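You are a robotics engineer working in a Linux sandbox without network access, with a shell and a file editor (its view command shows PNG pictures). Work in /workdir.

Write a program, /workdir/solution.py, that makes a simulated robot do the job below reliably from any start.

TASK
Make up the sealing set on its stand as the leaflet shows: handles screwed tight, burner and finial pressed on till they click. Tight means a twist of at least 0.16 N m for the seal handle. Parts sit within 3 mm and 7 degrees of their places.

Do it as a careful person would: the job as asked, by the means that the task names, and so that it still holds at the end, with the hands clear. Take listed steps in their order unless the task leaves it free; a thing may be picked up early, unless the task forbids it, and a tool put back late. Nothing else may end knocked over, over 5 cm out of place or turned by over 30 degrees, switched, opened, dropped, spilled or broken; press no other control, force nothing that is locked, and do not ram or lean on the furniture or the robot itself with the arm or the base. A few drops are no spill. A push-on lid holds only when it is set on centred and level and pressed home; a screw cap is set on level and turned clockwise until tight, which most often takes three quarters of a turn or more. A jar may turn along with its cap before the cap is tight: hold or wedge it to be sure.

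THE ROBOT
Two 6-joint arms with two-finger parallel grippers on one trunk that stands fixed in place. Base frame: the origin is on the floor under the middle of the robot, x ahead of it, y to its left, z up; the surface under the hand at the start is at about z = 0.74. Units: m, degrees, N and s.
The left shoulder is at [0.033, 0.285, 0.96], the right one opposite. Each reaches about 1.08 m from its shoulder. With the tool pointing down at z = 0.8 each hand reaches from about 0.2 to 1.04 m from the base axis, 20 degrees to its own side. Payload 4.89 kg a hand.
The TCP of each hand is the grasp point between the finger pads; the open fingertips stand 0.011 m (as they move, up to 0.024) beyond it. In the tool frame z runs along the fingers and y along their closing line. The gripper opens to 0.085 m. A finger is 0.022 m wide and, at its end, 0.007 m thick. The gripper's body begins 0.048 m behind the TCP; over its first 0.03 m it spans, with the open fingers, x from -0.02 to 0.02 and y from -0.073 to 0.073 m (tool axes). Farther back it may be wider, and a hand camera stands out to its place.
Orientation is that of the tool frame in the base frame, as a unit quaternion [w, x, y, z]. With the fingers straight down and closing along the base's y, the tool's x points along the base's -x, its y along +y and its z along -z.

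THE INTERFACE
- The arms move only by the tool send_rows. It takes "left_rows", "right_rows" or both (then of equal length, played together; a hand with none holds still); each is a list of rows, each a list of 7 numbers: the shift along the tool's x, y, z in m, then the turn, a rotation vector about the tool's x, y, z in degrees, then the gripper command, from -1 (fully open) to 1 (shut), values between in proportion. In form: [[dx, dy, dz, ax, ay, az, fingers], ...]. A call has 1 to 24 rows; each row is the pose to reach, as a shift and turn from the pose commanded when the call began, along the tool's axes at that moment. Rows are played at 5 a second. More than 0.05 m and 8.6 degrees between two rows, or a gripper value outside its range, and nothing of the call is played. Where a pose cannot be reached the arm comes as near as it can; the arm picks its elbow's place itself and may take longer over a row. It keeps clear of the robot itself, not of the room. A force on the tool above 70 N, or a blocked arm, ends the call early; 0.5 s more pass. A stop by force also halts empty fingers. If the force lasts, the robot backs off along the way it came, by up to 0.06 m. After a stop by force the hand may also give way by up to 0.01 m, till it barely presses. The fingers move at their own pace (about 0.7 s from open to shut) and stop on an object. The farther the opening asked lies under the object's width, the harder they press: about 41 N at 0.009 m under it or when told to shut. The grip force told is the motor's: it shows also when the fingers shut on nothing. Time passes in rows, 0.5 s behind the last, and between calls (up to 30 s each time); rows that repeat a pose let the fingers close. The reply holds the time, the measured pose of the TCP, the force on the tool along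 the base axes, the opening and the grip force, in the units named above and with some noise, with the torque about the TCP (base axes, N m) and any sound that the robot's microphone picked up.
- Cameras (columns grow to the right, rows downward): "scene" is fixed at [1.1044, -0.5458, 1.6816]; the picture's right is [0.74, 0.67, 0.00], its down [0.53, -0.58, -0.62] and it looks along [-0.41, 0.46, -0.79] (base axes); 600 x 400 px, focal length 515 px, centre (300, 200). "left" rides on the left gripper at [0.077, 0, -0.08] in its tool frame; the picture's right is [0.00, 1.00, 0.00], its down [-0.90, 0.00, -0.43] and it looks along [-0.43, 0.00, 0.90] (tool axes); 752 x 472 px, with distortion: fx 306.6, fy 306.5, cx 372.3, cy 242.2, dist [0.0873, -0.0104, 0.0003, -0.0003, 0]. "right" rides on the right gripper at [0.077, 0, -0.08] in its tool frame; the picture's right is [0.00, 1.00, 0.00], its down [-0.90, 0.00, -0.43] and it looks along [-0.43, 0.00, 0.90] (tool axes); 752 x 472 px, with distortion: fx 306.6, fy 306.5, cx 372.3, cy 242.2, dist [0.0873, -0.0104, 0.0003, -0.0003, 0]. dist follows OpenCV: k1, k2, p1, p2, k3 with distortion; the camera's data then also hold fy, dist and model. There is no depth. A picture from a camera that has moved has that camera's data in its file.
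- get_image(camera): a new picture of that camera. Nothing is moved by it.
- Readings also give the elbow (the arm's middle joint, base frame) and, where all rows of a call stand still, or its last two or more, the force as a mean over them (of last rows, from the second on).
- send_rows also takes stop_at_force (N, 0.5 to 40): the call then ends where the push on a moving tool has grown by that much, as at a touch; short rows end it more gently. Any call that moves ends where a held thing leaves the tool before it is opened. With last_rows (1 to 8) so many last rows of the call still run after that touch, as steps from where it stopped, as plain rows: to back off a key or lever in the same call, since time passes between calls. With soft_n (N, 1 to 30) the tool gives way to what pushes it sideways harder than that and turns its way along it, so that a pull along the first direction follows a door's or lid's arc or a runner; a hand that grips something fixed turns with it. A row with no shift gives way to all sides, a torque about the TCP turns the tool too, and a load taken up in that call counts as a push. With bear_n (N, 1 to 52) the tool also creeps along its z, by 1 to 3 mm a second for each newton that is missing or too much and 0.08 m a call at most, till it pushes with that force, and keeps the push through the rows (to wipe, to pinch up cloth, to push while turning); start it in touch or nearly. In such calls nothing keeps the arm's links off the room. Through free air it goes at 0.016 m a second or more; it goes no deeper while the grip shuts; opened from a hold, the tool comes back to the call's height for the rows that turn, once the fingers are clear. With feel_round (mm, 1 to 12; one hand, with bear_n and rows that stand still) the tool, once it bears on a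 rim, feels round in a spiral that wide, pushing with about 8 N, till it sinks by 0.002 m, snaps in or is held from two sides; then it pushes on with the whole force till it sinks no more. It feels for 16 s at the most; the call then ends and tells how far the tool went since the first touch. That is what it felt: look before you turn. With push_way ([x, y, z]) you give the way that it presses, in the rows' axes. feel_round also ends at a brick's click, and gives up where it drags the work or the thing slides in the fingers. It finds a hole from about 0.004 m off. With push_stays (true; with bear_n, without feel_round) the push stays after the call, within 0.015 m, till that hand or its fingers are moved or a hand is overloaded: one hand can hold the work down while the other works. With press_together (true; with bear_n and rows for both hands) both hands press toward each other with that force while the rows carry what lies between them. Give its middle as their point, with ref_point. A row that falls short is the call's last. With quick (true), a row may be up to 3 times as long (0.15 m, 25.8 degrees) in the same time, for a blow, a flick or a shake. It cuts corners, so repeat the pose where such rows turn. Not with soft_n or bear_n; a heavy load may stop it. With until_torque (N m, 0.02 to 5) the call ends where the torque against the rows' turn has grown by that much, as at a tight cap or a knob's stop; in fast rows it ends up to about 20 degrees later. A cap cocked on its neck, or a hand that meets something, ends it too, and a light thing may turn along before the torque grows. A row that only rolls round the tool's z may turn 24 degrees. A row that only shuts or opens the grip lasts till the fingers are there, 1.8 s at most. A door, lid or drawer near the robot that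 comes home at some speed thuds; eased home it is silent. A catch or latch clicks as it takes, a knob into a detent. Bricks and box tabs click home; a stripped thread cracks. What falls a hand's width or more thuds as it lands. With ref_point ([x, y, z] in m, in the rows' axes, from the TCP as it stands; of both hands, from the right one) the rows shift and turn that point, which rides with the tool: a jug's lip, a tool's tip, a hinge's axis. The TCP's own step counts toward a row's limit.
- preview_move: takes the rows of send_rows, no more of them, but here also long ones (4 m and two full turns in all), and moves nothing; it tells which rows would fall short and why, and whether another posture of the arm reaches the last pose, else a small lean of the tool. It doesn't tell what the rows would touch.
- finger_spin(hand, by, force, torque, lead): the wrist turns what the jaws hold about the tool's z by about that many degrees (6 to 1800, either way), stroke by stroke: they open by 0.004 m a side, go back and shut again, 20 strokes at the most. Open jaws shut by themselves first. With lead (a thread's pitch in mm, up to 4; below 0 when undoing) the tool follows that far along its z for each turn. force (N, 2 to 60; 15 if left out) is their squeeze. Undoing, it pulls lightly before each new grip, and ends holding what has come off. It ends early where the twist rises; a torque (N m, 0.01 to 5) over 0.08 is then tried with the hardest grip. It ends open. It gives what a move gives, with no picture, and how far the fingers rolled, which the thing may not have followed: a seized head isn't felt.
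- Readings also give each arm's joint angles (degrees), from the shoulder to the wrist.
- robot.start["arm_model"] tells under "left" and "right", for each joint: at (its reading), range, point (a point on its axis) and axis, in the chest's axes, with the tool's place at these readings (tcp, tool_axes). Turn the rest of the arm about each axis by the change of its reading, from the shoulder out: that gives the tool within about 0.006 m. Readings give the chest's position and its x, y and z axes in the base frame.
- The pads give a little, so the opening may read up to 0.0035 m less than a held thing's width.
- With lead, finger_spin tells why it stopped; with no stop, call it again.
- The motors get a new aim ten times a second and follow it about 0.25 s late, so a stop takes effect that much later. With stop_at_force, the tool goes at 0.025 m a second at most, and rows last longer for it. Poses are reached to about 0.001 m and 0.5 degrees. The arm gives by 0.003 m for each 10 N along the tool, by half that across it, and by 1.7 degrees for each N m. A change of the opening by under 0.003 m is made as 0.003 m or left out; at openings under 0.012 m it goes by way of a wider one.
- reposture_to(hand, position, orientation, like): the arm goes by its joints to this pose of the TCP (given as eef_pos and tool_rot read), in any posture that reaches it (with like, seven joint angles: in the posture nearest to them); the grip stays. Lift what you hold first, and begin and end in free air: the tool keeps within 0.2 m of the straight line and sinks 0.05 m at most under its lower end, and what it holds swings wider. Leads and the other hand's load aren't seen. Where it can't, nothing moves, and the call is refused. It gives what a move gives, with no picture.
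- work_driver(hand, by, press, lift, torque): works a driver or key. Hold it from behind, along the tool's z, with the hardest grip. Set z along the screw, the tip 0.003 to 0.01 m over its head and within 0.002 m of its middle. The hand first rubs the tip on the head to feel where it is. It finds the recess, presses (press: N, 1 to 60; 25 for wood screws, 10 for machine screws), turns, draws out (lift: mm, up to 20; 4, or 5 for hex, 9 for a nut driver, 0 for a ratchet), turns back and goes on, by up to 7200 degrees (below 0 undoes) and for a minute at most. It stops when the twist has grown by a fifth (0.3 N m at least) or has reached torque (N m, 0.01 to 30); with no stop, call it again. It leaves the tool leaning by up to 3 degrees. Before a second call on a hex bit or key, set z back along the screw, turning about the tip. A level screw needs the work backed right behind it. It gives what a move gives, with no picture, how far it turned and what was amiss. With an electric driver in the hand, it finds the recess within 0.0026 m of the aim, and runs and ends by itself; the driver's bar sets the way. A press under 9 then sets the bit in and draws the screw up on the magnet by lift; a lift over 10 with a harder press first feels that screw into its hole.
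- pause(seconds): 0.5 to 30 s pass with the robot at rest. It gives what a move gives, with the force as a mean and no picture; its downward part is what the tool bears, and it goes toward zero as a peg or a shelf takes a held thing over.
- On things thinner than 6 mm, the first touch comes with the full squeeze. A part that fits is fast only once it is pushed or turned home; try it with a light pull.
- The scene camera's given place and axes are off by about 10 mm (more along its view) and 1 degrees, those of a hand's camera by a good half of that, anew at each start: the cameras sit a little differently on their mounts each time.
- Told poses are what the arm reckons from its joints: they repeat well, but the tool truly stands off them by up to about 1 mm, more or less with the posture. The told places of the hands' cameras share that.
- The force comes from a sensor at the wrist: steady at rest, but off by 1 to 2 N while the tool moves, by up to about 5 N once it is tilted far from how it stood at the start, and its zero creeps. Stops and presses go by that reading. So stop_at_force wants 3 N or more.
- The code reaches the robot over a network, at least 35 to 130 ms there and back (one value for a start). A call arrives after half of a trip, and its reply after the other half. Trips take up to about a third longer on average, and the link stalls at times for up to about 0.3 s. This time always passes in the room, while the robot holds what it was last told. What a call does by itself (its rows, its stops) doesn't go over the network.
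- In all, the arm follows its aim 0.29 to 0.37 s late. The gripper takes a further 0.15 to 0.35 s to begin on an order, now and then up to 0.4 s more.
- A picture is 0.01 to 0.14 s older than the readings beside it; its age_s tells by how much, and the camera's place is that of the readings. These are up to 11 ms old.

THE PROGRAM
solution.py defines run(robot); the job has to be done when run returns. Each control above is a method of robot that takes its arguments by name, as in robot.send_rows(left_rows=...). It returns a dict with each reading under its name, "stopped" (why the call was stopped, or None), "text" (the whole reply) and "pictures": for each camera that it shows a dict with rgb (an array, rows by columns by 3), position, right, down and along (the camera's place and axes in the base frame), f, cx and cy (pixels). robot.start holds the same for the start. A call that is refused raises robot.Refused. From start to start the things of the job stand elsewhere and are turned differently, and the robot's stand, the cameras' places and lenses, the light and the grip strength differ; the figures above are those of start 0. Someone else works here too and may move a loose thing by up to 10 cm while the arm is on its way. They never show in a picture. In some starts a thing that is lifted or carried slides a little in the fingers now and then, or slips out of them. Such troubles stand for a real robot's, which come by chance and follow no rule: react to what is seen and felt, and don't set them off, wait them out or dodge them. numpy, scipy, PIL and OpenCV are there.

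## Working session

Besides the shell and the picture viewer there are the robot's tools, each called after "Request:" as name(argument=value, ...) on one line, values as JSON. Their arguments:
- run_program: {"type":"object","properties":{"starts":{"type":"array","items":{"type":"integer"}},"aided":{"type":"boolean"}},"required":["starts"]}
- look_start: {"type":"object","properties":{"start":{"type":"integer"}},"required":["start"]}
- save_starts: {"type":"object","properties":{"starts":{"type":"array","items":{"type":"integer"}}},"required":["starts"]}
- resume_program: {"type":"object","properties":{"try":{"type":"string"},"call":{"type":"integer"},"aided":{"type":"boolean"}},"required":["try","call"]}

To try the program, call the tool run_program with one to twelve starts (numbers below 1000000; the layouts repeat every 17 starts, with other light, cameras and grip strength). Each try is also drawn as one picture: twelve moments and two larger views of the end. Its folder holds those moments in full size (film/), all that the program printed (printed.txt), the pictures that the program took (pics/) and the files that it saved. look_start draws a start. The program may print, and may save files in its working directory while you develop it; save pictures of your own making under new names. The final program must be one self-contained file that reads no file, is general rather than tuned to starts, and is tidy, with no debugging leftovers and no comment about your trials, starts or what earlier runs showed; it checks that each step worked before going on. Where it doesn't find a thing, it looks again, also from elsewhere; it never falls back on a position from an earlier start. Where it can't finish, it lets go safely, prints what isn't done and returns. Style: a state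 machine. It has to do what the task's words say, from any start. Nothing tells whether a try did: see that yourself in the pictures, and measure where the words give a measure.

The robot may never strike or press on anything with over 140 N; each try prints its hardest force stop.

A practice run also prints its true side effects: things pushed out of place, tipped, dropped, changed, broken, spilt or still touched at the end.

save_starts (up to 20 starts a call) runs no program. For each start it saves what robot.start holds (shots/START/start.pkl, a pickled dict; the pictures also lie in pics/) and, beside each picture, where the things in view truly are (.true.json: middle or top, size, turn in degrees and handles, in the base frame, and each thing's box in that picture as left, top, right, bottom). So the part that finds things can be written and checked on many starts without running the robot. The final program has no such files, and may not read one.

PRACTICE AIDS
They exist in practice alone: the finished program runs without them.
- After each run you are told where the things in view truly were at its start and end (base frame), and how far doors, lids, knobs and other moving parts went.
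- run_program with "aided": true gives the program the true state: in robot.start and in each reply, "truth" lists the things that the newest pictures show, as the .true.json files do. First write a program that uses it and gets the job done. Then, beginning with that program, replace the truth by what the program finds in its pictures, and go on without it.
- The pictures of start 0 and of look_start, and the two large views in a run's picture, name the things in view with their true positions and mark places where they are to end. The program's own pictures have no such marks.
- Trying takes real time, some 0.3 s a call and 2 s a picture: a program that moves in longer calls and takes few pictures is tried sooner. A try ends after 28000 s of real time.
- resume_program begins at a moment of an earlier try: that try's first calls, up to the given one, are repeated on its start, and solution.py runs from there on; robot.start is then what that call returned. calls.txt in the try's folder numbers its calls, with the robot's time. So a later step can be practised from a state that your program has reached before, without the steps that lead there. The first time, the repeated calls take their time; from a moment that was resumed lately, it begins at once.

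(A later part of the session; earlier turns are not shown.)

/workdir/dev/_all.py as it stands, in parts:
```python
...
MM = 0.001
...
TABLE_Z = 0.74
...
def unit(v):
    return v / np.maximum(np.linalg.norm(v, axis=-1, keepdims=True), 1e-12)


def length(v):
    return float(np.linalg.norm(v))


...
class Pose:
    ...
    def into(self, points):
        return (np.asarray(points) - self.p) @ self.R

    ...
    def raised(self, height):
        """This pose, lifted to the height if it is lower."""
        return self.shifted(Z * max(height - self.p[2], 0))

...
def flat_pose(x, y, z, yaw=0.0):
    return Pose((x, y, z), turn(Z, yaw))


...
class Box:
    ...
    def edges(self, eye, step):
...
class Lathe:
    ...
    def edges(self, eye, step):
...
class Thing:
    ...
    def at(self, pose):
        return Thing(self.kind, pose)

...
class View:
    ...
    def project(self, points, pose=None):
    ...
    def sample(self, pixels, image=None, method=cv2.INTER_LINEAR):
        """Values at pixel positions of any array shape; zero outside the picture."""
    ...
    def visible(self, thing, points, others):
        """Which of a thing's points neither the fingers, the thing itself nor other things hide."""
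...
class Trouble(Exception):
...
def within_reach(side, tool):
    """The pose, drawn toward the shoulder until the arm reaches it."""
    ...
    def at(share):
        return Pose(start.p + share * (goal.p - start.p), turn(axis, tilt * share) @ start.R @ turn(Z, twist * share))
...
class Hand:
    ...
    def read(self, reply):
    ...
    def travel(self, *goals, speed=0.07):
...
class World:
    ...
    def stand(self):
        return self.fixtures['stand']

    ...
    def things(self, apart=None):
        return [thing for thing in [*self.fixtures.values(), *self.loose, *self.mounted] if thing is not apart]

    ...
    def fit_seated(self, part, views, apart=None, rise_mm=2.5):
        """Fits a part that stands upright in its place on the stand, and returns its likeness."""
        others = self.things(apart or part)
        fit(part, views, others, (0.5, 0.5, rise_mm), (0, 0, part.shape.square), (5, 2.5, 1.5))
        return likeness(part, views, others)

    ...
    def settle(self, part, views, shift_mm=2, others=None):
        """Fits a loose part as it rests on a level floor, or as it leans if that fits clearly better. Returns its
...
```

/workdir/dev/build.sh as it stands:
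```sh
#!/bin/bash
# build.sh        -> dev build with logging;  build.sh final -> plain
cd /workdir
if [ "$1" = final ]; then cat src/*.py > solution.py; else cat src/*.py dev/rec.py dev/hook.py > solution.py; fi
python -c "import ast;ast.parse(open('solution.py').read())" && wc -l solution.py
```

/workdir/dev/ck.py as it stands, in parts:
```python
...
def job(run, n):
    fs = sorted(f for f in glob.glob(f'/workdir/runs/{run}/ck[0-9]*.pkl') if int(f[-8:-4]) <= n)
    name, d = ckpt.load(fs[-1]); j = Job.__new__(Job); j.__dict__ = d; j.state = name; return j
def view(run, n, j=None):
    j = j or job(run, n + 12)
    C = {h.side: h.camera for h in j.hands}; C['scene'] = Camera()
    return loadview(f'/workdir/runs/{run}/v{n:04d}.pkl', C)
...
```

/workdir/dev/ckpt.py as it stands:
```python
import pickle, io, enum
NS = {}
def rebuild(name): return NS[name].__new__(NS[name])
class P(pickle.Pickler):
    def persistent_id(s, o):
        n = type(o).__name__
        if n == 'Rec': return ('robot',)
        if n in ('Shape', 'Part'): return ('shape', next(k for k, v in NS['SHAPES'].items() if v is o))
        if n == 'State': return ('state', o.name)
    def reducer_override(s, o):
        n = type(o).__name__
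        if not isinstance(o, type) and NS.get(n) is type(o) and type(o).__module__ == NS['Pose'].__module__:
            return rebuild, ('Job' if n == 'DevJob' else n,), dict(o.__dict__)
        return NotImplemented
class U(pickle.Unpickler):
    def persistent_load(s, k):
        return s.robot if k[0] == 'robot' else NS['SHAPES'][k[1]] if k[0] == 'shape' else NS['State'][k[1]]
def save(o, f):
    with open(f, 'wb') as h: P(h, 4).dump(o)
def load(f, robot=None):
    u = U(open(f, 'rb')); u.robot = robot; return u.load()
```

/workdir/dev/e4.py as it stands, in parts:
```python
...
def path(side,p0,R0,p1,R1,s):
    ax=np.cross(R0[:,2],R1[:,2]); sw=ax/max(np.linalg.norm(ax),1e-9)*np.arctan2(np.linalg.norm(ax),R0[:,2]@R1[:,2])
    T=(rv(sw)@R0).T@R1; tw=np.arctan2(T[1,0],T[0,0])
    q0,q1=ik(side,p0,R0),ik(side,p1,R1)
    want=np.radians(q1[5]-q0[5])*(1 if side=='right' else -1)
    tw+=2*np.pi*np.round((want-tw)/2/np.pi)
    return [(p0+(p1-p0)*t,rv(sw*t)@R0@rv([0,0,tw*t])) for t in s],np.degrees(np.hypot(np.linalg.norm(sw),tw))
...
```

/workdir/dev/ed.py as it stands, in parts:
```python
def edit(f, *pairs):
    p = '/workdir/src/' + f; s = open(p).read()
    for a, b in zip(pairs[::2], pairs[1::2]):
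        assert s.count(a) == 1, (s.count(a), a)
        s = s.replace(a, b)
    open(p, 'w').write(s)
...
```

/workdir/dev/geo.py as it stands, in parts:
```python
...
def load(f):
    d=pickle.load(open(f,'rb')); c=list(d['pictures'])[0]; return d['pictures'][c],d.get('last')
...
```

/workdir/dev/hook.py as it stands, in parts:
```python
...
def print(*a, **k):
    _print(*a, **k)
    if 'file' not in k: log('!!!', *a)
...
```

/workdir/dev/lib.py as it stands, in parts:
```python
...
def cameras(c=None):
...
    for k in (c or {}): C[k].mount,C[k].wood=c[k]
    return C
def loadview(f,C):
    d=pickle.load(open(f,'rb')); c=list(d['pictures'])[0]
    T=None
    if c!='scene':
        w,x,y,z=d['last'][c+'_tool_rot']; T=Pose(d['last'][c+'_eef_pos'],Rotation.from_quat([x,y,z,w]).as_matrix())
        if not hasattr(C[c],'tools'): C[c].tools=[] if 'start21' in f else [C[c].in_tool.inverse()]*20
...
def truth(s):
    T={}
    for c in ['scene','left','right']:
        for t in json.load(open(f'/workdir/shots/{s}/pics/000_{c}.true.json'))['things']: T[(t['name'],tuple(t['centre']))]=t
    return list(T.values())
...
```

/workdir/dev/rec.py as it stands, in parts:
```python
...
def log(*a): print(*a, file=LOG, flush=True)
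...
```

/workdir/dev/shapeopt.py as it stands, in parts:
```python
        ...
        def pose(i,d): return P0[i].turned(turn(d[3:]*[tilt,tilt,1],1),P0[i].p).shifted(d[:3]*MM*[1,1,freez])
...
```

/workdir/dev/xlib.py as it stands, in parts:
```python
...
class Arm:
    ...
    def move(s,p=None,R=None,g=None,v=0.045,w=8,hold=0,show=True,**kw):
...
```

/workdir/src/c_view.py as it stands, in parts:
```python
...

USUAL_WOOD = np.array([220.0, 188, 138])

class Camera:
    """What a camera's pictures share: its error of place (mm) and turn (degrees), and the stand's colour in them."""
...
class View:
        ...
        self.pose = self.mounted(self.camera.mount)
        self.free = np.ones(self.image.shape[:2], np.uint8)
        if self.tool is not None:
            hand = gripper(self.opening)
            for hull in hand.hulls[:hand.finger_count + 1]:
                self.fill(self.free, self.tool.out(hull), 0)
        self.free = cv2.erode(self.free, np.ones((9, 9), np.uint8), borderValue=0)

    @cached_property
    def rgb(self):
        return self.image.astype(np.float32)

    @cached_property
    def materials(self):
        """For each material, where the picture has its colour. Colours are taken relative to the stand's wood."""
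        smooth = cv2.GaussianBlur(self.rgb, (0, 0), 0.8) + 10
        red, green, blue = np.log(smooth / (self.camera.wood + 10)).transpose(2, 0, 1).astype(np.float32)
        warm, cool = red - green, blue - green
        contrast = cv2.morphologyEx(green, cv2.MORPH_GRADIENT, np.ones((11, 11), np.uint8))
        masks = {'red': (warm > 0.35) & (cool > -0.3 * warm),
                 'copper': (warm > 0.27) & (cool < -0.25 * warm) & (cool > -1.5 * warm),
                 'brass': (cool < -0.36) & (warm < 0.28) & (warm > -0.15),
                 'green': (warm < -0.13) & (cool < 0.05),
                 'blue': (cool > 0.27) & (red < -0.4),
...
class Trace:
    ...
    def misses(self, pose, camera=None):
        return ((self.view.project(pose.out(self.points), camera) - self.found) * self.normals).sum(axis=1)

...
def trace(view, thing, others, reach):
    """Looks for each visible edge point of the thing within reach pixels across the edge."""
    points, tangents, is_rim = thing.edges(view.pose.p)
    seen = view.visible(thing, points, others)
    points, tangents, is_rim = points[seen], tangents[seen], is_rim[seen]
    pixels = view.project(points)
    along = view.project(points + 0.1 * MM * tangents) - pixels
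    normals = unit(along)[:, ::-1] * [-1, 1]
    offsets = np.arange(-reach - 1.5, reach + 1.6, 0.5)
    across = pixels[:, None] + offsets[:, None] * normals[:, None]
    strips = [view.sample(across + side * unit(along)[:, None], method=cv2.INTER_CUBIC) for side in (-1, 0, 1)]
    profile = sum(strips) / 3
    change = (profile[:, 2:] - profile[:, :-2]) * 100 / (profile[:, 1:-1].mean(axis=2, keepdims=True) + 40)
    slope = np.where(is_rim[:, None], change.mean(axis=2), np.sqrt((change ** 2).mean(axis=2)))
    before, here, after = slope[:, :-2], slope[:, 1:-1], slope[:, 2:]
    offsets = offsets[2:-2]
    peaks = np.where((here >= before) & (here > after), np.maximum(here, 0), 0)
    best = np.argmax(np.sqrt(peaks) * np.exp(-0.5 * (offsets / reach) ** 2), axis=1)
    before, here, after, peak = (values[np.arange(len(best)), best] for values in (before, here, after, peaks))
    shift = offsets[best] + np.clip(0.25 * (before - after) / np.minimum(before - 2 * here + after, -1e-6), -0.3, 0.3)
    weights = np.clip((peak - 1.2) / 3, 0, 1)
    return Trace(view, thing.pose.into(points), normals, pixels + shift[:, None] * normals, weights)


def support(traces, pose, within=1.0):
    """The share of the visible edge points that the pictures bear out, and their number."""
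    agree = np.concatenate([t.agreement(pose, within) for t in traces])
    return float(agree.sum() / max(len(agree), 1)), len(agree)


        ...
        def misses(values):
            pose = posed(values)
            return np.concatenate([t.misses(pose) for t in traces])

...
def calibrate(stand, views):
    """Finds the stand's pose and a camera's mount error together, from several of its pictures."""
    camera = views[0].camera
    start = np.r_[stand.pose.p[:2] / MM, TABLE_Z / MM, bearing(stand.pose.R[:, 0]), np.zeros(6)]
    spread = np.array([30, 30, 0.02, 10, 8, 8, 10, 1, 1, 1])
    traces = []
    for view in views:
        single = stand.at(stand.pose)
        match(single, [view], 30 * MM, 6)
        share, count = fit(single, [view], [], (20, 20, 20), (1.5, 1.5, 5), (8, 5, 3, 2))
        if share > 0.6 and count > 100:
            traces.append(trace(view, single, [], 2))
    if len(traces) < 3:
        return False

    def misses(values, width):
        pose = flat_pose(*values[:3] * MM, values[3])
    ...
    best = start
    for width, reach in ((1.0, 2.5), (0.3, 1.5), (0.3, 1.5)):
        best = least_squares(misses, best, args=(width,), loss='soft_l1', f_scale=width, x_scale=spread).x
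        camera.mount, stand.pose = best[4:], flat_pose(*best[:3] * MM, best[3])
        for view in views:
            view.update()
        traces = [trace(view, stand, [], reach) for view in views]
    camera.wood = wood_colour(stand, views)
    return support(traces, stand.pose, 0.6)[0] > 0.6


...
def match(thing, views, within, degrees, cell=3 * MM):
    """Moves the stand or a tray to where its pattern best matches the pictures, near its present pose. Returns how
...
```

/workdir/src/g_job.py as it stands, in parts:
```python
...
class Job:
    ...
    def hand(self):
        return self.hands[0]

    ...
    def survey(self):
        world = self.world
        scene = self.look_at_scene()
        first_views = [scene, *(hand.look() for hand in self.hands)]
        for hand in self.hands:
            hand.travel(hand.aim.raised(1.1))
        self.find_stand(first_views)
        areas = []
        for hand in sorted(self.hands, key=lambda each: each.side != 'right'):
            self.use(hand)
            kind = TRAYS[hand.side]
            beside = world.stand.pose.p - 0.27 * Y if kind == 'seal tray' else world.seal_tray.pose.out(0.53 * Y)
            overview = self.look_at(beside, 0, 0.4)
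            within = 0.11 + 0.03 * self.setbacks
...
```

```bash
cd /workdir && cat dev/t_cal2.py; echo ------; cat dev/ck.py; echo ------; cat dev/lib.py; echo -----; cat dev/ed.py; echo ----; cat dev/rec.py dev/hook.py; ls runs | tail -20; df -h . | tail -1
```

```text
"""calibration support per camera"""
from ck import *
import re
for f in sorted(glob.glob(f'/workdir/runs/{sys.argv[1]}/log.txt')):
    run=f.split('/')[-2]; L=open(f).read(); o=[]
    for m in list(re.finditer(r'   calibrate [^:]*: (\w+) \[([^]]*)\] \[([^]]*)\].*yaw (\S+)',L))[:3]:
        pics=re.findall(r'#(\d+) picture (left|right)',L[:m.start()])[-4:]; C=cameras(); C[pics[0][1]].mount=np.array(m[2].split(),float)
        V=[loadview(f'/workdir/runs/{run}/v{int(n):04d}.pkl',C) for n,_ in pics]
        st=Thing('stand',flat_pose(*np.array(m[3].split(),float)*MM,float(m[4])))
        ages=[list(pickle.load(open(v.name,'rb'))['pictures'].values())[0].get('age_s') for v in V]
        sp=[support([trace(v,st,[],1.5)],st.pose,.6)[0] for v in V]; own=[]
        for v in V:
            s=st.at(st.pose); fit(s,[v],[],(5,5,5),(1,1,2),(4,2,1.5)); own.append(support([trace(v,s,[],1.5)],s.pose,.6)[0])
        print(run,pics[0][1][0],m[1][0],np.array(sp),'own',np.array(own),ages)
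------
"""loads a checkpoint and views of a run with the current src"""
import sys; sys.path.insert(0,'/workdir/dev')
import lib, ckpt
from lib import *
ckpt.NS = lib.__dict__
class J: pass
def job(run, n):
    fs = sorted(f for f in glob.glob(f'/workdir/runs/{run}/ck[0-9]*.pkl') if int(f[-8:-4]) <= n)
    name, d = ckpt.load(fs[-1]); j = Job.__new__(Job); j.__dict__ = d; j.state = name; return j
def view(run, n, j=None):
    j = j or job(run, n + 12)
    C = {h.side: h.camera for h in j.hands}; C['scene'] = Camera()
    return loadview(f'/workdir/runs/{run}/v{n:04d}.pkl', C)
def label(im, s): cv2.putText(im, str(s), (4, 18), 0, .6, (255, 0, 255), 2); return im
------
"""dev helper: loads src/*.py into one namespace"""
import glob,pickle,json,os,time,sys
exec(compile(''.join(open(f).read() for f in sorted(glob.glob('/workdir/src/*.py'))),'/workdir/dev/_all.py','exec'))
open('/workdir/dev/_all.py','w').write(''.join(open(f).read() for f in sorted(glob.glob('/workdir/src/*.py'))))
np.set_printoptions(precision=2,suppress=True,linewidth=200)
def cameras(c=None):
    C={'scene':Camera(),'left':Camera(),'right':Camera()}
    for k in (c or {}): C[k].mount,C[k].wood=c[k]
    return C
def loadview(f,C):
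    d=pickle.load(open(f,'rb')); c=list(d['pictures'])[0]
    T=None
    if c!='scene':
        w,x,y,z=d['last'][c+'_tool_rot']; T=Pose(d['last'][c+'_eef_pos'],Rotation.from_quat([x,y,z,w]).as_matrix())
        if not hasattr(C[c],'tools'): C[c].tools=[] if 'start21' in f else [C[c].in_tool.inverse()]*20
    v=View(d['pictures'][c],C[c],T,d['last'].get(c+'_grip_width',OPEN)); v.name=f; v.side=c; v.last=d['last']; return v
def truth(s):
    T={}
    for c in ['scene','left','right']:
        for t in json.load(open(f'/workdir/shots/{s}/pics/000_{c}.true.json'))['things']: T[(t['name'],tuple(t['centre']))]=t
    return list(T.values())
def overlay(view,things,centre=None,half=60,zoom=5,others=(),mask=False):
    im=view.rgb[:,:,::-1].astype(np.uint8).copy()
    if mask:
        im[cv2.morphologyEx(view.free,cv2.MORPH_GRADIENT,np.ones((2,2),np.uint8))>0]=(255,0,255)
    if centre is None: o=np.zeros(2); sz=np.array(im.shape[1::-1])
    else: o=np.round(view.project(centre))-half; sz=np.array([2*half]*2)
    M=np.array([[zoom,0,(-o[0]+.5)*zoom-.5],[0,zoom,(-o[1]+.5)*zoom-.5]],float)
    im=cv2.warpAffine(im,M,tuple(int(a) for a in sz*zoom),flags=cv2.INTER_CUBIC)
    for t in things:
        P,_,_=t.edges(view.pose.p); P=P[view.visible(t,P,others)]
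        for u in view.project(P)@M[:,:2].T+M[:,2]: cv2.circle(im,tuple(int(a) for a in np.round(u)),1 if zoom>1.7 else 0,(255,255,0) if 'green' not in t.kind else (255,0,255),-1)
    return im
def sheet(ims,n,f='/workdir/dev/img/t.png'):
    ims=list(ims); ims+=[np.zeros_like(ims[0])]*(-len(ims)%n)
    cv2.imwrite(f,np.vstack([np.hstack(ims[i:i+n]) for i in range(0,len(ims),n)]))
-----
def edit(f, *pairs):
    p = '/workdir/src/' + f; s = open(p).read()
    for a, b in zip(pairs[::2], pairs[1::2]):
        assert s.count(a) == 1, (s.count(a), a)
        s = s.replace(a, b)
    open(p, 'w').write(s)
def swap(f, start, end, new):
    p = '/workdir/src/' + f; s = open(p).read()
    assert s.count(start) == 1, (s.count(start), start)
    i = s.index(start); j = s.index(end, i + len(start)) if end else len(s)
    open(p, 'w').write(s[:i] + new + s[j:])
----


# ---- dev recorder
import pickle, time
np.set_printoptions(precision=2, suppress=True, linewidth=200)
LOG = open('log.txt', 'w')
def log(*a): print(*a, file=LOG, flush=True)
class Rec:
    def __init__(s, robot):
        s.robot = robot; s.start = robot.start; s.Refused = robot.Refused; s.n = 0; s.last = robot.start
    def __getattr__(s, name):
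        def call(**kw):
            r = getattr(s.robot, name)(**kw); s.n += 1
            if name == 'get_image':
                d = dict(r); d['last'] = {k: v for k, v in s.last.items() if k != 'pictures'}
                pickle.dump(d, open(f'v{s.n:04d}.pkl', 'wb')); log(f'#{s.n} picture', kw['camera'])
            elif name != 'preview_move':
                s.last = r
                side = kw.get('hand') or ('left' if 'left_rows' in kw else 'right')
                ex = [l for l in r['text'].split('\n') if not l.startswith(('left_', 'right_', 'chest', 'time_s', 'hardest', 'stops so')) and 'joints allow' not in l]
                o = {k: v for k, v in kw.items() if 'rows' not in k and k != 'hand'}
                log(f"#{s.n} t={r['time_s']} {name[:6]} {side[0]} {len(kw.get(side + '_rows', []))} {o if o != {'quick': True} else 'q'} p={np.array(r[side + '_eef_pos']) * 1000} F={r[side + '_force']} T={r[side + '_ft_torque']} w={r[side + '_grip_width'] * 1000:.1f}/{r[side + '_grip_force']}", *ex)
            return r
        return call


# ---- dev hook
import sys, os, json, traceback
sys.path.insert(0, '/workdir/dev')
import ckpt
ckpt.NS = globals()
def _pp(p): return f'{p.p * 1000} tilt {angle_between(p.R[:, 2], Z):.1f} az {bearing(p.R[:, 2]):.0f} yaw {bearing(p.R[:, 0]):.1f}'
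def _wrap(owner, name, say):
    f = getattr(owner, name) if owner else globals()[name]
    def g(*a, **k):
        t0 = time.process_time(); before = [x.pose for x in a if isinstance(x, Thing)]
        r = f(*a, **k)
        m = say(r, before, *a, **k)
        if m: log(f'   {name} {time.process_time() - t0:.1f}s:', m)
        return r
    if owner: setattr(owner, name, g)
    else: globals()[name] = g
_quiet = [0]
def _search(self, *a, _f=World.search):
    _quiet[0] = 1; t0 = time.process_time(); n = len(self.loose); _f(self, *a); _quiet[0] = 0
    log(f'   search {time.process_time() - t0:.1f}s missing', dict(self.missing()))
    for t in self.loose[n:]: log('      ', t.kind, _pp(t.pose))
World.search = _search
_wrap(World, 'settle', lambda r, b, w, part, *a, **k: None if _quiet[0] else f'{part.kind} like {r if r is None else round(r, 2)} d={(part.pose.p - b[0].p) * 1000} tilt {part.tilt:.0f}')
_wrap(World, 'fit_seated', lambda r, b, w, part, *a, **k: f'{part.kind} like {r if r is None else round(r, 2)} d={(part.pose.p - b[0].p) * 1000} at {w.stand.pose.into(part.pose.p) * 1000}')
_wrap(World, 'refit_stand', lambda r, b, w, *a: f'{r} {_pp(w.stand.pose)}')
_wrap(World, 'find_tray', lambda r, b, w, kind, *a: f'{kind} {r} {_pp(w.fixtures[kind].pose) if kind in w.fixtures else None}')
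_wrap(World, 'find_leaflet', lambda r, b, w, *a: _pp(w.fixtures['leaflet'].pose))
_wrap(None, 'calibrate', lambda r, b, stand, views: f'{r} {views[0].camera.mount} {_pp(stand.pose)} wood {views[0].camera.wood}')
_wrap(None, 'fit_held', lambda r, b, part, held, view, others, *a: f'd={(r.out(part.shape.middle) - held.out(part.shape.middle)) * 1000} turn={Rotation.from_matrix(r.R @ held.R.T).as_rotvec(degrees=True)} sup={support([trace(view, part, others, 1.5)], part.pose)}')
def _move(m, *a):
    if m is None: return "None"
    tip = m.grasp.tool.out(Z * fingertip(m.grasp.width)) * 1000
    return f'{m.hand.side} cost {m.cost:.1f} pitch {angle_between(m.grasp.tool.R[:, 2], -Z):.0f} tip {tip} open {m.grasp.opening * 1000:.1f} final {m.final} pick {_pp(m.pick)} goal {_pp(m.goal)}'
for _n in ('plan_step', 'plan_aside', 'plan_fastening'): _wrap(None, _n, _move)
_print = print
def print(*a, **k):
    _print(*a, **k)
    if 'file' not in k: log('!!!', *a)
CONF = json.load(open('/workdir/dev/conf.json'))
class DevJob(Job):
    def __getattribute__(self, name):
        f = object.__getattribute__(self, name)
        if name.upper() in State.__members__ and sys._getframe(1).f_code.co_name == 'run':
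            def g():
                n = self.robot.n
                log(f'== {name.upper()} [{self.step.name if self.step else ""}] after call {n}')
                if not os.path.exists(f'ck{n:04d}.pkl'): ckpt.save((name, dict(self.__dict__)), f'ck{n:04d}.pkl')
                if self.step and CONF.get('until') and self.step.name.startswith(CONF['until']): raise SystemExit
                return f()
            return g
        return f
def run(robot):
    rec = Rec(robot)
    if 'scene' in robot.start.get('pictures', {}): pickle.dump(dict(robot.start), open('start.pkl', 'wb'))
    job = DevJob.__new__(DevJob)
    try:
        if robot.start.get('time_s', 0) > 0:
            name, job.__dict__ = ckpt.load(CONF['resume'], rec)
            rec.n = int(CONF['resume'][-8:-4])
            job.run(State[name.upper()])
        else:
            job.__init__(rec); job.run()
    except SystemExit: pass
    except Exception: print(traceback.format_exc()[-900:])
    ckpt.save(('end', dict(job.__dict__)), 'ckend.pkl')
    print('time', rec.last['time_s'], 'calls', rec.n)
_wrap(Job, 'lower_to', lambda r, b, j, *a: f'short {r * 1000:.1f} slid {j.slid * 1000:.1f}')
_wrap(Job, 'is_caught', lambda r, b, j: f'{r}')
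015_start13
015_start15
015_start2
015_start3
015_start5
015_start7
015_start8
015_start9
016_start21
016_start23
016_start27
016_start32
018_start116
018_start20
018_start22
018_start24
018_start26
018_start28
018_start33
018_start44
/dev/vda        252G  5.3G   76G   7% /
```

```bash
cd /workdir/dev && cat > t_bias.py <<'EOF'
"""edge bias of the stand's holes for several estimators"""
from ck import *
import re
def tr(view, thing, reach, mode):
    points, tangents, is_rim = thing.edges(view.pose.p)
    seen = view.visible(thing, points, [])
    points, tangents, is_rim = points[seen], tangents[seen], is_rim[seen]
    pixels = view.project(points)
    along = view.project(points + 0.1 * MM * tangents) - pixels
    normals = unit(along)[:, ::-1] * [-1, 1]
    offsets = np.arange(-reach - 1.5, reach + 1.6, 0.5)
    across = pixels[:, None] + offsets[:, None] * normals[:, None]
    img = view.rgb if mode != 'lin' else (255 * (view.rgb / 255) ** 2.2).astype(np.float32)
    profile = sum(view.sample(across + side * unit(along)[:, None], img, method=cv2.INTER_CUBIC) for side in (-1, 0, 1)) / 3
    change = (profile[:, 2:] - profile[:, :-2]) * 100 / ((profile[:, 1:-1].mean(axis=2, keepdims=True) + 40) if mode == 'log' else profile.mean(axis=(1,2), keepdims=True) + 40)
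    slope = change.mean(axis=2)
    before, here, after = slope[:, :-2], slope[:, 1:-1], slope[:, 2:]
    offsets = offsets[2:-2]
    peaks = np.where((here >= before) & (here > after), np.maximum(here, 0), 0)
    best = np.argmax(np.sqrt(peaks) * np.exp(-0.5 * (offsets / reach) ** 2), axis=1)
    before, here, after, peak = (values[np.arange(len(best)), best] for values in (before, here, after, peaks))
    shift = offsets[best] + np.clip(0.25 * (before - after) / np.minimum(before - 2 * here + after, -1e-6), -0.3, 0.3)
    P = thing.pose.into(points) / MM
    hole = (np.abs(P[:, 0]) < 125) & (np.abs(P[:, 1]) < 80)
    width = (profile.mean(axis=2).max(axis=1) - profile.mean(axis=2).min(axis=1)) / np.maximum((profile[:, 2:] - profile[:, :-2]).mean(axis=2).max(axis=1), 1)
    return shift[hole], shift[~hole], width[hole]
for f in sorted(glob.glob(f'/workdir/runs/{sys.argv[1]}/log.txt')):
    run=f.split('/')[-2]; L=open(f).read(); seen=set()
    for m in list(re.finditer(r'   calibrate [^:]*: (\w+) \[([^]]*)\] \[([^]]*)\].*yaw (\S+) wood (.*)',L))[::-1]:
        pics=re.findall(r'#(\d+) picture (left|right)',L[:m.start()])[-4:]; C=cameras(); C[pics[0][1]].mount=np.array(m[2].split(),float)
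        if pics[0][1] in seen: continue
        seen.add(pics[0][1])
        V=[loadview(f'/workdir/runs/{run}/v{int(n):04d}.pkl',C) for n,_ in pics]
        st=Thing('stand',flat_pose(*np.array(m[3].split(),float)*MM,float(m[4])))
        o=[]
        for mode in ('log','plain','lin'):
            h,e,w=(np.concatenate(x) for x in zip(*[tr(v,st,2.5,mode) for v in V]))
            o.append(f'{mode} hole {np.median(h):+.2f}±{1.48*np.median(np.abs(h-np.median(h))):.2f} out {np.median(e):+.2f} w {np.median(w):.1f}')
        print(run[4:],pics[0][1][0],m[1][0],' | '.join(o),m[5])
EOF
python3 t_bias.py '01[68]*'
```

```text
start21 l T log hole -0.55±0.32 out -0.20 w 2.4 | plain hole -0.13±0.24 out +0.02 w 2.4 | lin hole +0.31±0.24 out +0.28 w 2.2 [251.49 212.52 150.62]
start21 r T log hole -0.49±0.30 out -0.13 w 2.3 | plain hole -0.10±0.25 out +0.06 w 2.3 | lin hole +0.29±0.24 out +0.28 w 2.1 [239.59 206.76 141.05]
start23 l T log hole -0.41±0.28 out -0.11 w 2.2 | plain hole -0.02±0.18 out +0.08 w 2.2 | lin hole +0.35±0.17 out +0.29 w 2.1 [254.29 226.81 169.18]
start23 r T log hole -0.13±0.18 out -0.04 w 1.6 | plain hole +0.15±0.11 out +0.11 w 1.6 | lin hole +0.37±0.10 out +0.26 w 1.5 [235.65 206.98 150.81]
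start27 l T log hole -0.17±0.24 out -0.09 w 1.6 | plain hole +0.08±0.15 out +0.03 w 1.6 | lin hole +0.24±0.18 out +0.10 w 1.5 [254.81 248.97 179.62]
start27 r T log hole -0.26±0.28 out -0.02 w 1.9 | plain hole +0.07±0.20 out +0.12 w 1.9 | lin hole +0.34±0.18 out +0.28 w 1.7 [247.94 219.95 161.42]
start32 l T log hole -0.31±0.26 out -0.08 w 1.9 | plain hole +0.06±0.18 out +0.08 w 1.9 | lin hole +0.35±0.18 out +0.23 w 1.7 [228.   198.55 151.4 ]
start32 r T log hole -0.25±0.29 out -0.08 w 1.8 | plain hole +0.12±0.24 out +0.08 w 1.8 | lin hole +0.36±0.23 out +0.30 w 1.7 [239.76 204.62 150.5 ]
start116 l T log hole -0.08±0.19 out -0.06 w 1.6 | plain hole +0.19±0.16 out +0.07 w 1.6 | lin hole +0.39±0.15 out +0.18 w 1.5 [203.94 182.02 134.95]
start116 r T log hole -0.27±0.22 out -0.04 w 1.8 | plain hole +0.07±0.16 out +0.11 w 1.8 | lin hole +0.35±0.17 out +0.27 w 1.6 [222.15 195.99 143.78]
start20 l F log hole -0.77±0.32 out -0.22 w 2.8 | plain hole -0.28±0.26 out +0.04 w 2.8 | lin hole +0.21±0.29 out +0.29 w 2.5 [231.93 193.74 147.68]
start20 r T log hole -0.15±0.23 out -0.07 w 1.7 | plain hole +0.12±0.17 out +0.07 w 1.7 | lin hole +0.36±0.17 out +0.17 w 1.5 [208.37 173.38 131.02]
start22 l F log hole -0.76±0.40 out -0.29 w 3.0 | plain hole -0.29±0.29 out -0.03 w 3.0 | lin hole +0.21±0.27 out +0.28 w 2.7 [239.87 201.4  145.36]
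start22 r T log hole -0.07±0.24 out -0.01 w 1.5 | plain hole +0.18±0.20 out +0.13 w 1.5 | lin hole +0.33±0.20 out +0.23 w 1.4 [247.27 215.32 159.29]
start24 r F log hole -0.81±0.26 out -0.26 w 2.8 | plain hole -0.31±0.18 out +0.00 w 2.8 | lin hole +0.22±0.18 out +0.31 w 2.6 [217.24 184.2  131.06]
start26 l T log hole -0.26±0.27 out -0.14 w 2.0 | plain hole +0.08±0.23 out +0.01 w 2.0 | lin hole +0.36±0.25 out +0.15 w 1.8 [198.   179.   138.97]
start26 r T log hole -0.16±0.23 out -0.05 w 1.7 | plain hole +0.11±0.13 out +0.08 w 1.7 | lin hole +0.34±0.12 out +0.19 w 1.5 [234.33 206.47 157.84]
start28 l T log hole -0.35±0.25 out -0.06 w 2.0 | plain hole +0.02±0.20 out +0.11 w 2.0 | lin hole +0.33±0.20 out +0.32 w 1.8 [251.49 204.99 148.27]
start28 r T log hole -0.30±0.22 out -0.07 w 2.0 | plain hole +0.05±0.18 out +0.10 w 2.0 | lin hole +0.35±0.22 out +0.27 w 1.8 [212.12 176.31 128.05]
start33 r F log hole -0.85±0.37 out -0.18 w 2.8 | plain hole -0.33±0.27 out +0.05 w 2.8 | lin hole +0.25±0.25 out +0.34 w 2.5 [192.59 159.   114.74]
start44 l T log hole -0.29±0.25 out -0.05 w 2.0 | plain hole +0.08±0.17 out +0.10 w 2.0 | lin hole +0.37±0.16 out +0.24 w 1.8 [241.89 218.57 164.12]
start44 r T log hole -0.40±0.25 out -0.08 w 2.2 | plain hole -0.03±0.19 out +0.09 w 2.2 | lin hole +0.32±0.18 out +0.26 w 2.0 [232.01 218.05 168.04]
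```

```bash
cd /workdir/dev && cat t_sv.py; echo -----; cat t_app.py; echo -----; cat t_h5.py; echo ----; cat t2.py | head -30
```

```text
"""search on the recorded surveys"""
from ck import *
import re
for f in sorted(glob.glob(f'/workdir/runs/{sys.argv[1]}/log.txt'))[int(sys.argv[2])::2]:
    run=f.split('/')[-2]; L=open(f).read(); m=re.search(r'== CHOOSE \[\] after call (\d+)',L)
    j=job(run,int(m[1])); W=j.world; W.loose=[]; W.refuted=[]
    pics=[(int(n),c) for n,c in re.findall(r'#(\d+) picture (left|right)',L[:m.start()])][-16:]
    V={c:[view(run,n,j) for n,cc in pics if cc==c] for c in SIGN}
    for c in V: V[c][0].camera.wood=wood_colour(W.stand,V[c][1:5])
    A=(W.seal_tray.pose.p,V['right'][:1]+V['right'][5:]),(W.stand.pose.p,V['left'][1:5]),(W.fixtures['lamp tray'].pose.p,V['left'][:1]+V['left'][5:])
    t0=time.time(); W.search(*A)
    print(run,'%.0fs'%(time.time()-t0),len(W.loose),dict(W.missing()),[(p.kind,round(p.tilt)) for p in W.loose if p.tilt>1],flush=True)
-----
"""track() on all recorded approaches"""
from ck import *
import re
S={}
for d in sorted(glob.glob('/workdir/runs/01[4-9]_*'))[int(sys.argv[1])::2]:
    run=os.path.basename(d); L=open(d+'/log.txt').read()
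    for m in re.finditer(r'plan_step.*pick \[([^]]*)\].*\n== APPROACH \[([^]]*)\] after call (\d+)\n(?:#\d+ t=.*\n)*#(\d+) picture.*\n(?:   .*\n)*(.*)\n((?:#.*\n)*)(.*)',L):
        pick,name,n0,n=np.array(m[1].split(),float)*MM,m[2],int(m[3]),int(m[4])
        j=job(run,n0); w=j.world; v=view(run,n,j)
        c=[p for p in w.loose if p.kind.split()[-1] in name]
        if not c: continue
        p=min(c,key=lambda p:length(p.pose.p-pick))
        if length(p.pose.p-pick)>.002: continue
        q=p.at(p.pose); a=w.settle(q,[v],3,w.things(p)) or 0; t0=time.time(); b=w.track(p,v); S.setdefault(p.kind.split()[-1],[]).append(round(b,2))
        if b<.55 or length(p.middle-q.middle)>.3*MM: print(run,name,n,'%.2f %.2f'%(a,b),(p.middle-q.middle)*1000,'%.1fs'%(time.time()-t0),m[5][-30:] if '!!!' in m[5] else '',m[7][-40:] if '!!!' in m[7] else '')
print({k:sorted(v)[:6] for k,v in S.items()})
-----
"""fit_held on all recorded carries"""
from ck import *
import re
N=0
for d in sorted(glob.glob('/workdir/runs/01[4-9]_*'))[int(sys.argv[1])::2]:
    run=os.path.basename(d); L=open(d+'/log.txt').read()
    for m in re.finditer(r'== GRASP.*\n(?:#.*\n)*== CARRY \[([^]]*)\] after call (\d+)\n(?:#\d+ t=.*\n)*#(\d+) picture',L):
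        name,n0,n=m.group(1),int(m.group(2)),int(m.group(3))
        j=job(run,n0); v=view(run,n,j); p=j.move.part; mv=j.move
        if not max(mv.grasp.width-6*MM,3*MM)<v.opening: continue
        o=j.world.things(p); N+=1
        h=fit_held(p,j.held,v,o,j.slack(mv.goal@j.held.inverse()),min(mv.pick.R[2,2],mv.goal.R[2,2])<.99)
        dd=(h.out(p.shape.middle)-j.held.out(p.shape.middle))*1000; s=np.array(outline_support(p,[trace(v,p,o,1.5)]))
        if length(dd)>2 or s.mean()<.55: print(run,name,n,dd,Rotation.from_matrix(h.R@j.held.R.T).as_rotvec(degrees=True)[1].round(1),s)
print(N)
----
from ck import *
import re
ims=[]
for f in sorted(glob.glob(f'/workdir/runs/01[4568]_*/log.txt')):
    run=f.split('/')[-2]; L=open(f).read(); o=[]
    for m in list(re.finditer(r'   calibrate [^:]*: (\w+) \[([^]]*)\] \[([^]]*)\].*yaw (\S+)',L))[:2]:
        pics=re.findall(r'#(\d+) picture (left|right)',L[:m.start()])[-4:]; C=cameras(); C[pics[0][1]].mount=np.array(m[2].split(),float)
        V=[loadview(f'/workdir/runs/{run}/v{int(n):04d}.pkl',C) for n,_ in pics]
        st=Thing('stand',flat_pose(*np.array(m[3].split(),float)*MM,float(m[4])))
        T=[trace(v,st,[],1.5) for v in V]; r=np.concatenate([t.misses(st.pose)[t.weights>.5] for t in T]); P=np.vstack([t.points[t.weights>.5] for t in T]); outer=(abs(P[:,0])>.129)|(abs(P[:,1])>.084)
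        o.append('%s %s sup %.2f holes %.2f+-%.2f outer %.2f+-%.2f'%(pics[0][1][0],m[1][0],support(T,st.pose,.6)[0],np.median(r[~outer]),r[~outer].std(),np.median(r[outer]),r[outer].std()))
        if run in('018_start22','018_start20'): ims.append(overlay(V[1],[st],st.pose.out(np.array([-.01,-.005,.028])),78,6))
    print(run,*o)
sheet(ims[:2],2)
```

```bash
cd /workdir/dev && python3 - <<'EOF'
from ed import *
s=open('lib.py').read()
s=s.replace("""    v=View(d['pictures'][c],C[c],T,""","""    if BLUR[0]:
        im=255*cv2.GaussianBlur((d['pictures'][c]['rgb']/255.)**2.2,(0,0),BLUR[0])**(1/2.2)
        d['pictures'][c]['rgb']=np.clip(im+np.random.default_rng(1).normal(0,2,im.shape),0,255).round().astype(np.uint8)
    v=View(d['pictures'][c],C[c],T,""").replace("def cameras(","BLUR=[float(os.environ.get('BLUR',0))]\ndef cameras(")
open('lib.py','w').write(s)
edit('c_view.py',"""    change = (profile[:, 2:] - profile[:, :-2]) * 100 / (profile[:, 1:-1].mean(axis=2, keepdims=True) + 40)
""","""    change = (profile[:, 2:] - profile[:, :-2]) * 100 / (profile[:, 1:-1].mean(axis=2, keepdims=True) + 40)
    if NEW[0]: change = (profile[:, 2:] - profile[:, :-2]) * 100 / (view.sample(across[:, 1:-1], view.level)[..., None] + 40)
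""","""    @cached_property
    def materials(self):""","""    @cached_property
    def level(self):
        \"\"\"The brightness halfway between the two sides of an edge.\"\"\"
        light, near = self.rgb.mean(axis=2), np.ones((5, 5), np.uint8)
        return (cv2.dilate(light, near) + cv2.erode(light, near)) / 2

    @cached_property
    def materials(self):""","USUAL_WOOD = np","NEW = [1]\nUSUAL_WOOD = np")
EOF
cat > t_bench.py <<'EOF'
"""likeness and pose on recorded approaches / checks, by estimator and blur"""
from ck import *
import re
S={}
for d in sorted(glob.glob('/workdir/runs/01[5-9]_*'))[int(sys.argv[1])::2]:
    run=os.path.basename(d); L=open(d+'/log.txt').read()
    cases=[]
    for m in re.finditer(r'== APPROACH \[([^]]*)\] after call (\d+)\n(?:#\d+ t=.*\n)*#(\d+) picture.*\n(?:   .*\n)*== GRASP',L): cases.append(('pick',int(m[3]),int(m[3])))
    for m in re.finditer(r'== CHECK \[([^]]*)\] after call (\d+)\n#(\d+) picture.*\n(?:   .*\n)*== CHOOSE',L): cases.append(('seat',int(m[2]),int(m[3])))
    for what,n0,n in cases:
        j=job(run,n0); w=j.world; p=j.move.part if what=='pick' else j.step.part; row=[]; mids=[]
        for blur in (0,.85):
            lib.BLUR[0]=blur; v=view(run,n,j)
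            for new in (0,1):
                lib.NEW[0]=new; q=p.at(p.pose)
                like=(w.settle(q,[v],3,w.things(p)) if what=='pick' else w.fit_seated(q,[v],apart=p)) or 0
                t=trace(v,q,w.things(p),1.5); out=np.sign(((t.found-v.project(q.middle))*t.normals).sum(axis=1))
                row+=[like,-np.median((t.misses(q.pose)*out)[t.weights>.5]) if (t.weights>.5).any() else 0]; mids.append(q.middle)
        row+=[length(mids[2]-mids[0])/MM,length(mids[3]-mids[1])/MM,length(mids[1]-mids[0])/MM]
        S.setdefault((what,p.kind.split()[-1]),[]).append(row)
pickle.dump(S,open(f'bench{sys.argv[1]}.pkl','wb'))
EOF
cat > t_benchp.py <<'EOF'
import pickle,numpy as np
A,B=(pickle.load(open(f'/workdir/dev/bench{k}.pkl','rb')) for k in (0,1))
for k in sorted(A):
    r=np.array(A[k]+B.get(k,[]))
    print('%-5s%-8s%3d'%(*k,len(r)),' | '.join('%s %.2f/%.2f %+.2f'%(n,np.median(r[:,2*i]),np.percentile(r[:,2*i],5),np.median(r[:,2*i+1])) for i,n in enumerate(['old','new','oldB','newB'])),'shift',np.percentile(r[:,8:],90,axis=0).round(2))
EOF
time (python3 t_bench.py 0 & python3 t_bench.py 1; wait); python3 t_benchp.py
```

```text
pick baton    58 old 0.95/0.79 +0.01 | new 0.95/0.85 +0.03 | oldB 0.87/0.54 -0.06 | newB 0.89/0.73 -0.02 shift [2.29 2.09 1.5 ]
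pick burner   16 old 0.90/0.55 +0.07 | new 0.88/0.60 +0.11 | oldB 0.86/0.57 +0.11 | newB 0.86/0.57 +0.12 shift [0.12 0.13 0.07]
pick die      49 old 0.93/0.87 -0.02 | new 0.92/0.87 +0.01 | oldB 0.89/0.74 -0.03 | newB 0.90/0.76 -0.01 shift [0.17 0.22 0.11]
pick ferrule  49 old 0.92/0.84 -0.04 | new 0.93/0.86 +0.05 | oldB 0.82/0.70 -0.19 | newB 0.88/0.78 -0.08 shift [0.22 0.13 0.09]
pick finial   15 old 0.86/0.77 +0.07 | new 0.83/0.77 +0.16 | oldB 0.82/0.70 -0.06 | newB 0.82/0.72 +0.08 shift [0.18 0.19 0.13]
pick handle   73 old 0.92/0.54 +0.03 | new 0.92/0.53 +0.19 | oldB 0.82/0.48 -0.27 | newB 0.86/0.57 -0.04 shift [0.43 0.4  0.22]
pick lamp     16 old 0.86/0.64 +0.01 | new 0.85/0.61 +0.15 | oldB 0.84/0.76 -0.12 | newB 0.84/0.60 +0.00 shift [0.23 0.14 0.15]
pick snuffer  17 old 0.81/0.79 +0.00 | new 0.82/0.78 +0.06 | oldB 0.78/0.66 -0.01 | newB 0.79/0.66 +0.06 shift [0.12 0.12 0.06]
pick spool    30 old 0.99/0.98 +0.04 | new 0.99/0.97 +0.15 | oldB 0.95/0.91 -0.12 | newB 0.98/0.97 +0.02 shift [0.19 0.09 0.09]
seat baton    49 old 0.90/0.68 -0.07 | new 0.90/0.65 +0.10 | oldB 0.88/0.59 -0.22 | newB 0.87/0.66 -0.12 shift [0.62 0.47 0.42]
seat burner   15 old 0.81/0.73 +0.05 | new 0.80/0.72 +0.10 | oldB 0.73/0.65 -0.03 | newB 0.77/0.65 +0.07 shift [0.46 0.48 0.28]
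seat die      48 old 0.82/0.68 +0.03 | new 0.82/0.72 +0.04 | oldB 0.76/0.63 +0.01 | newB 0.73/0.64 +0.02 shift [0.4  0.43 0.22]
seat ferrule  48 old 0.92/0.74 +0.05 | new 0.92/0.75 +0.05 | oldB 0.87/0.71 +0.08 | newB 0.88/0.73 +0.07 shift [0.26 0.23 0.11]
seat finial   10 old 0.59/0.54 -0.05 | new 0.57/0.53 +0.00 | oldB 0.60/0.51 -0.12 | newB 0.58/0.49 -0.07 shift [0.48 0.44 0.15]
seat handle   48 old 0.90/0.71 +0.12 | new 0.92/0.81 +0.23 | oldB 0.83/0.66 -0.09 | newB 0.87/0.67 +0.08 shift [1.34 1.12 0.94]
seat lamp     16 old 0.81/0.75 +0.04 | new 0.79/0.69 +0.06 | oldB 0.79/0.69 +0.01 | newB 0.77/0.71 +0.04 shift [0.7  0.73 0.57]
seat snuffer  15 old 0.95/0.85 +0.01 | new 0.95/0.85 +0.05 | oldB 0.92/0.84 -0.04 | newB 0.92/0.84 +0.03 shift [0.31 0.28 0.27]
seat spool    30 old 0.95/0.87 +0.02 | new 0.94/0.87 +0.02 | oldB 0.93/0.85 -0.01 | newB 0.93/0.84 +0.01 shift [0.61 0.5  0.47]
real	0m35.266s
user	1m6.207s
sys	0m2.101s
```

```bash
cd /workdir/dev && python3 - <<'EOF'
from ed import *
edit('c_view.py',"""    change = (profile[:, 2:] - profile[:, :-2]) * 100 / (profile[:, 1:-1].mean(axis=2, keepdims=True) + 40)
    if NEW[0]: change""","    change","NEW = [1]\n","",
"match(single, [view], 30 * MM, 6)","match(single, [view], 70 * MM, 9)",
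"return support(traces, stand.pose, 0.6)[0] > 0.6","return support(traces, stand.pose, 0.8)[0] > 0.65")
edit('g_job.py',"hand.travel(hand.aim.raised(1.1))","hand.travel(within_reach(hand.side, hand.aim.raised(1.1)))")
EOF
cat > t_cal3.py <<'EOF'
"""calibrate on the recorded surveys, from a guess that is off"""
from ck import *
import re
rng=np.random.default_rng(0)
for f in sorted(glob.glob(f'/workdir/runs/{sys.argv[1]}/log.txt'))[int(sys.argv[2])::2]:
    run=f.split('/')[-2]; L=open(f).read(); seen=set(); o=[]
    for m in list(re.finditer(r'   calibrate [^:]*: (\w+) \[([^]]*)\] \[([^]]*)\].*yaw (\S+) wood (.*)',L))[::-1]:
        pics=re.findall(r'#(\d+) picture (left|right)',L[:m.start()])[-4:]
        if pics[0][1] in seen: continue
        seen.add(pics[0][1]); res=[]
        for blur in (0,.7):
            lib.BLUR[0]=blur; C=cameras()
            V=[loadview(f'/workdir/runs/{run}/v{int(n):04d}.pkl',C) for n,_ in pics]
            p=flat_pose(*np.array(m[3].split(),float)*MM,float(m[4]))
            st=Thing('stand',p@flat_pose(*rng.normal(0,.025,2),0,rng.normal(0,3)))
            ok=calibrate(st,V); res.append((ok,support([trace(v,st,[],1.5) for v in V],st.pose,.8)[0],V[0].camera.mount,st.pose.p))
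        print(run[4:],pics[0][1][0],*['%d %.2f'%r[:2] for r in res],'vs old',res[0][2]-np.array(m[2].split(),float),'blur',res[1][2][:3]-res[0][2][:3],res[0][3][:2]*1000)
EOF
(python3 t_cal3.py '01[68]*' 0 & python3 t_cal3.py '01[68]*' 1; wait) | sort
cat > t_fs.py <<'EOF'
from ck import *
for d in sorted(glob.glob('/workdir/shots/*/start.pkl'))[int(sys.argv[1])::2]:
    s=d.split('/')[-2]; R=pickle.load(open(d,'rb')); T=[t for t in truth(s) if 'stand' in t['name']][0]; o=[]
    for c in ('scene','left','right'):
        tool=None
        if c!='scene':
            w,x,y,z=R[c+'_tool_rot']; tool=Pose(R[c+'_eef_pos'],Rotation.from_quat([x,y,z,w]).as_matrix())
        v=View(R['pictures'][c],Camera(),tool); st=Thing('stand',flat_pose(.75,.05,TABLE_Z)); sc=match(st,[v],.36,180,5*MM)
        o.append((sc,length(st.pose.p[:2]-T['centre'][:2])*1000))
    b=max(o)
    if b[0]<.65 or b[1]>30 or any(x[0]>.45 and x[1]>60 for x in o): print(s,*['%.2f %3.0f |'%x for x in o])
EOF
(python3 t_fs.py 0 & python3 t_fs.py 1; wait)
```

```text
start116 l 1 0.97 1 0.98 vs old [-0.04  0.03 -0.08  0.    0.01  0.  ] blur [-0.   -0.04  0.08] [745.97 -68.37]
start116 r 1 1.00 1 1.00 vs old [-0.06 -0.02  0.01  0.    0.02 -0.07] blur [0.   0.07 0.04] [745.11 -67.49]
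start20 l 1 0.98 1 0.89 vs old [-0.14  0.3   0.01  0.06  0.04 -0.12] blur [0.05 0.24 0.14] [750.12 -46.29]
start20 r 1 0.98 1 0.99 vs old [ 0.    0.06  0.01  0.01  0.   -0.  ] blur [-0.03  0.02  0.03] [750.55 -45.8 ]
start21 l 1 0.98 1 0.96 vs old [-0.34 -0.41 -0.28 -0.09  0.08 -0.02] blur [0.12 0.22 0.05] [ 718.13 -109.31]
start21 r 1 0.99 1 0.98 vs old [ 0.47 -0.07 -0.27 -0.02 -0.15  0.3 ] blur [-0.25  0.12  0.12] [ 716.58 -109.96]
start22 l 1 0.94 1 0.86 vs old [ 0.15 -0.54 -0.08 -0.08 -0.02 -0.03] blur [0.08 0.18 0.1 ] [805.73 -43.53]
start22 r 1 0.98 1 0.99 vs old [ 0.14  0.15  0.04  0.04 -0.03 -0.01] blur [-0.04 -0.11 -0.12] [805.99 -42.75]
start23 l 1 0.99 1 0.97 vs old [ 0.03 -0.29 -0.11 -0.06 -0.    0.01] blur [-0.    0.2   0.05] [761.43 -37.03]
start23 r 1 0.99 1 0.99 vs old [ 0.05  0.15 -0.15  0.02 -0.01 -0.  ] blur [-0.06 -0.08  0.1 ] [761.93 -36.84]
start24 r 1 0.99 1 0.91 vs old [-0.34  0.05 -0.27 -0.    0.06 -0.04] blur [-0.14  0.08  0.13] [735.12  38.51]
start26 l 1 1.00 1 1.00 vs old [ 0.12  0.14 -0.12  0.02 -0.02 -0.  ] blur [-0.03 -0.03  0.06] [793.02 133.85]
start26 r 1 1.00 1 0.99 vs old [ 0.04  0.14 -0.16  0.02 -0.01  0.  ] blur [-0.01 -0.1   0.13] [792.65 133.4 ]
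start27 l 1 0.98 1 0.98 vs old [-0.03 -0.12 -0.01 -0.02  0.01 -0.01] blur [-0.01  0.15 -0.01] [695.52 -79.81]
start27 r 1 1.00 1 1.00 vs old [ 0.21  0.22 -0.24  0.03 -0.05  0.03] blur [-0.06 -0.1   0.1 ] [695.74 -79.15]
start28 l 1 1.00 1 1.00 vs old [-0.04 -0.13  0.29  0.01  0.01 -0.05] blur [-0.01  0.08 -0.15] [740.58 -43.72]
start28 r 1 1.00 1 1.00 vs old [ 0.2  -0.04  0.06 -0.01 -0.03  0.01] blur [-0.08  0.03 -0.02] [740.78 -44.47]
start32 l 1 1.00 1 1.00 vs old [ 0.08 -0.02  0.21  0.02 -0.02 -0.01] blur [-0.01  0.08 -0.17] [805.27 -39.05]
start32 r 1 1.00 1 1.00 vs old [ 0.07 -0.09  0.06 -0.01 -0.   -0.02] blur [-0.04  0.12 -0.06] [805.38 -38.55]
start33 r 1 0.99 1 0.89 vs old [ 0.68  0.25 -0.24  0.03 -0.09 -0.02] blur [-0.02 -0.04  0.15] [709.34  91.52]
start44 l 1 0.98 1 0.98 vs old [-0.   -0.12 -0.11 -0.03 -0.    0.  ] blur [0.02 0.15 0.07] [695.23 -80.31]
start44 r 1 0.99 1 0.98 vs old [ 0.29 -0.14 -0.09 -0.03 -0.08  0.13] blur [-0.21  0.12  0.03] [695.33 -80.55]
100 0.76  35 | 0.68  13 | 0.62  17 |
1001 0.79  39 | 0.53  15 | 0.46   5 |
111 0.73  31 | 0.64   5 | 0.65   4 |
14 0.67  30 | 0.66  10 | 0.56   6 |
54321 0.80  43 | 0.75   5 | 0.73   5 |
```

```bash
cd /workdir
dev/build.sh && python3 -c "import ast;ast.parse(open('solution.py').read())"
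```

```text
2126 solution.py
```

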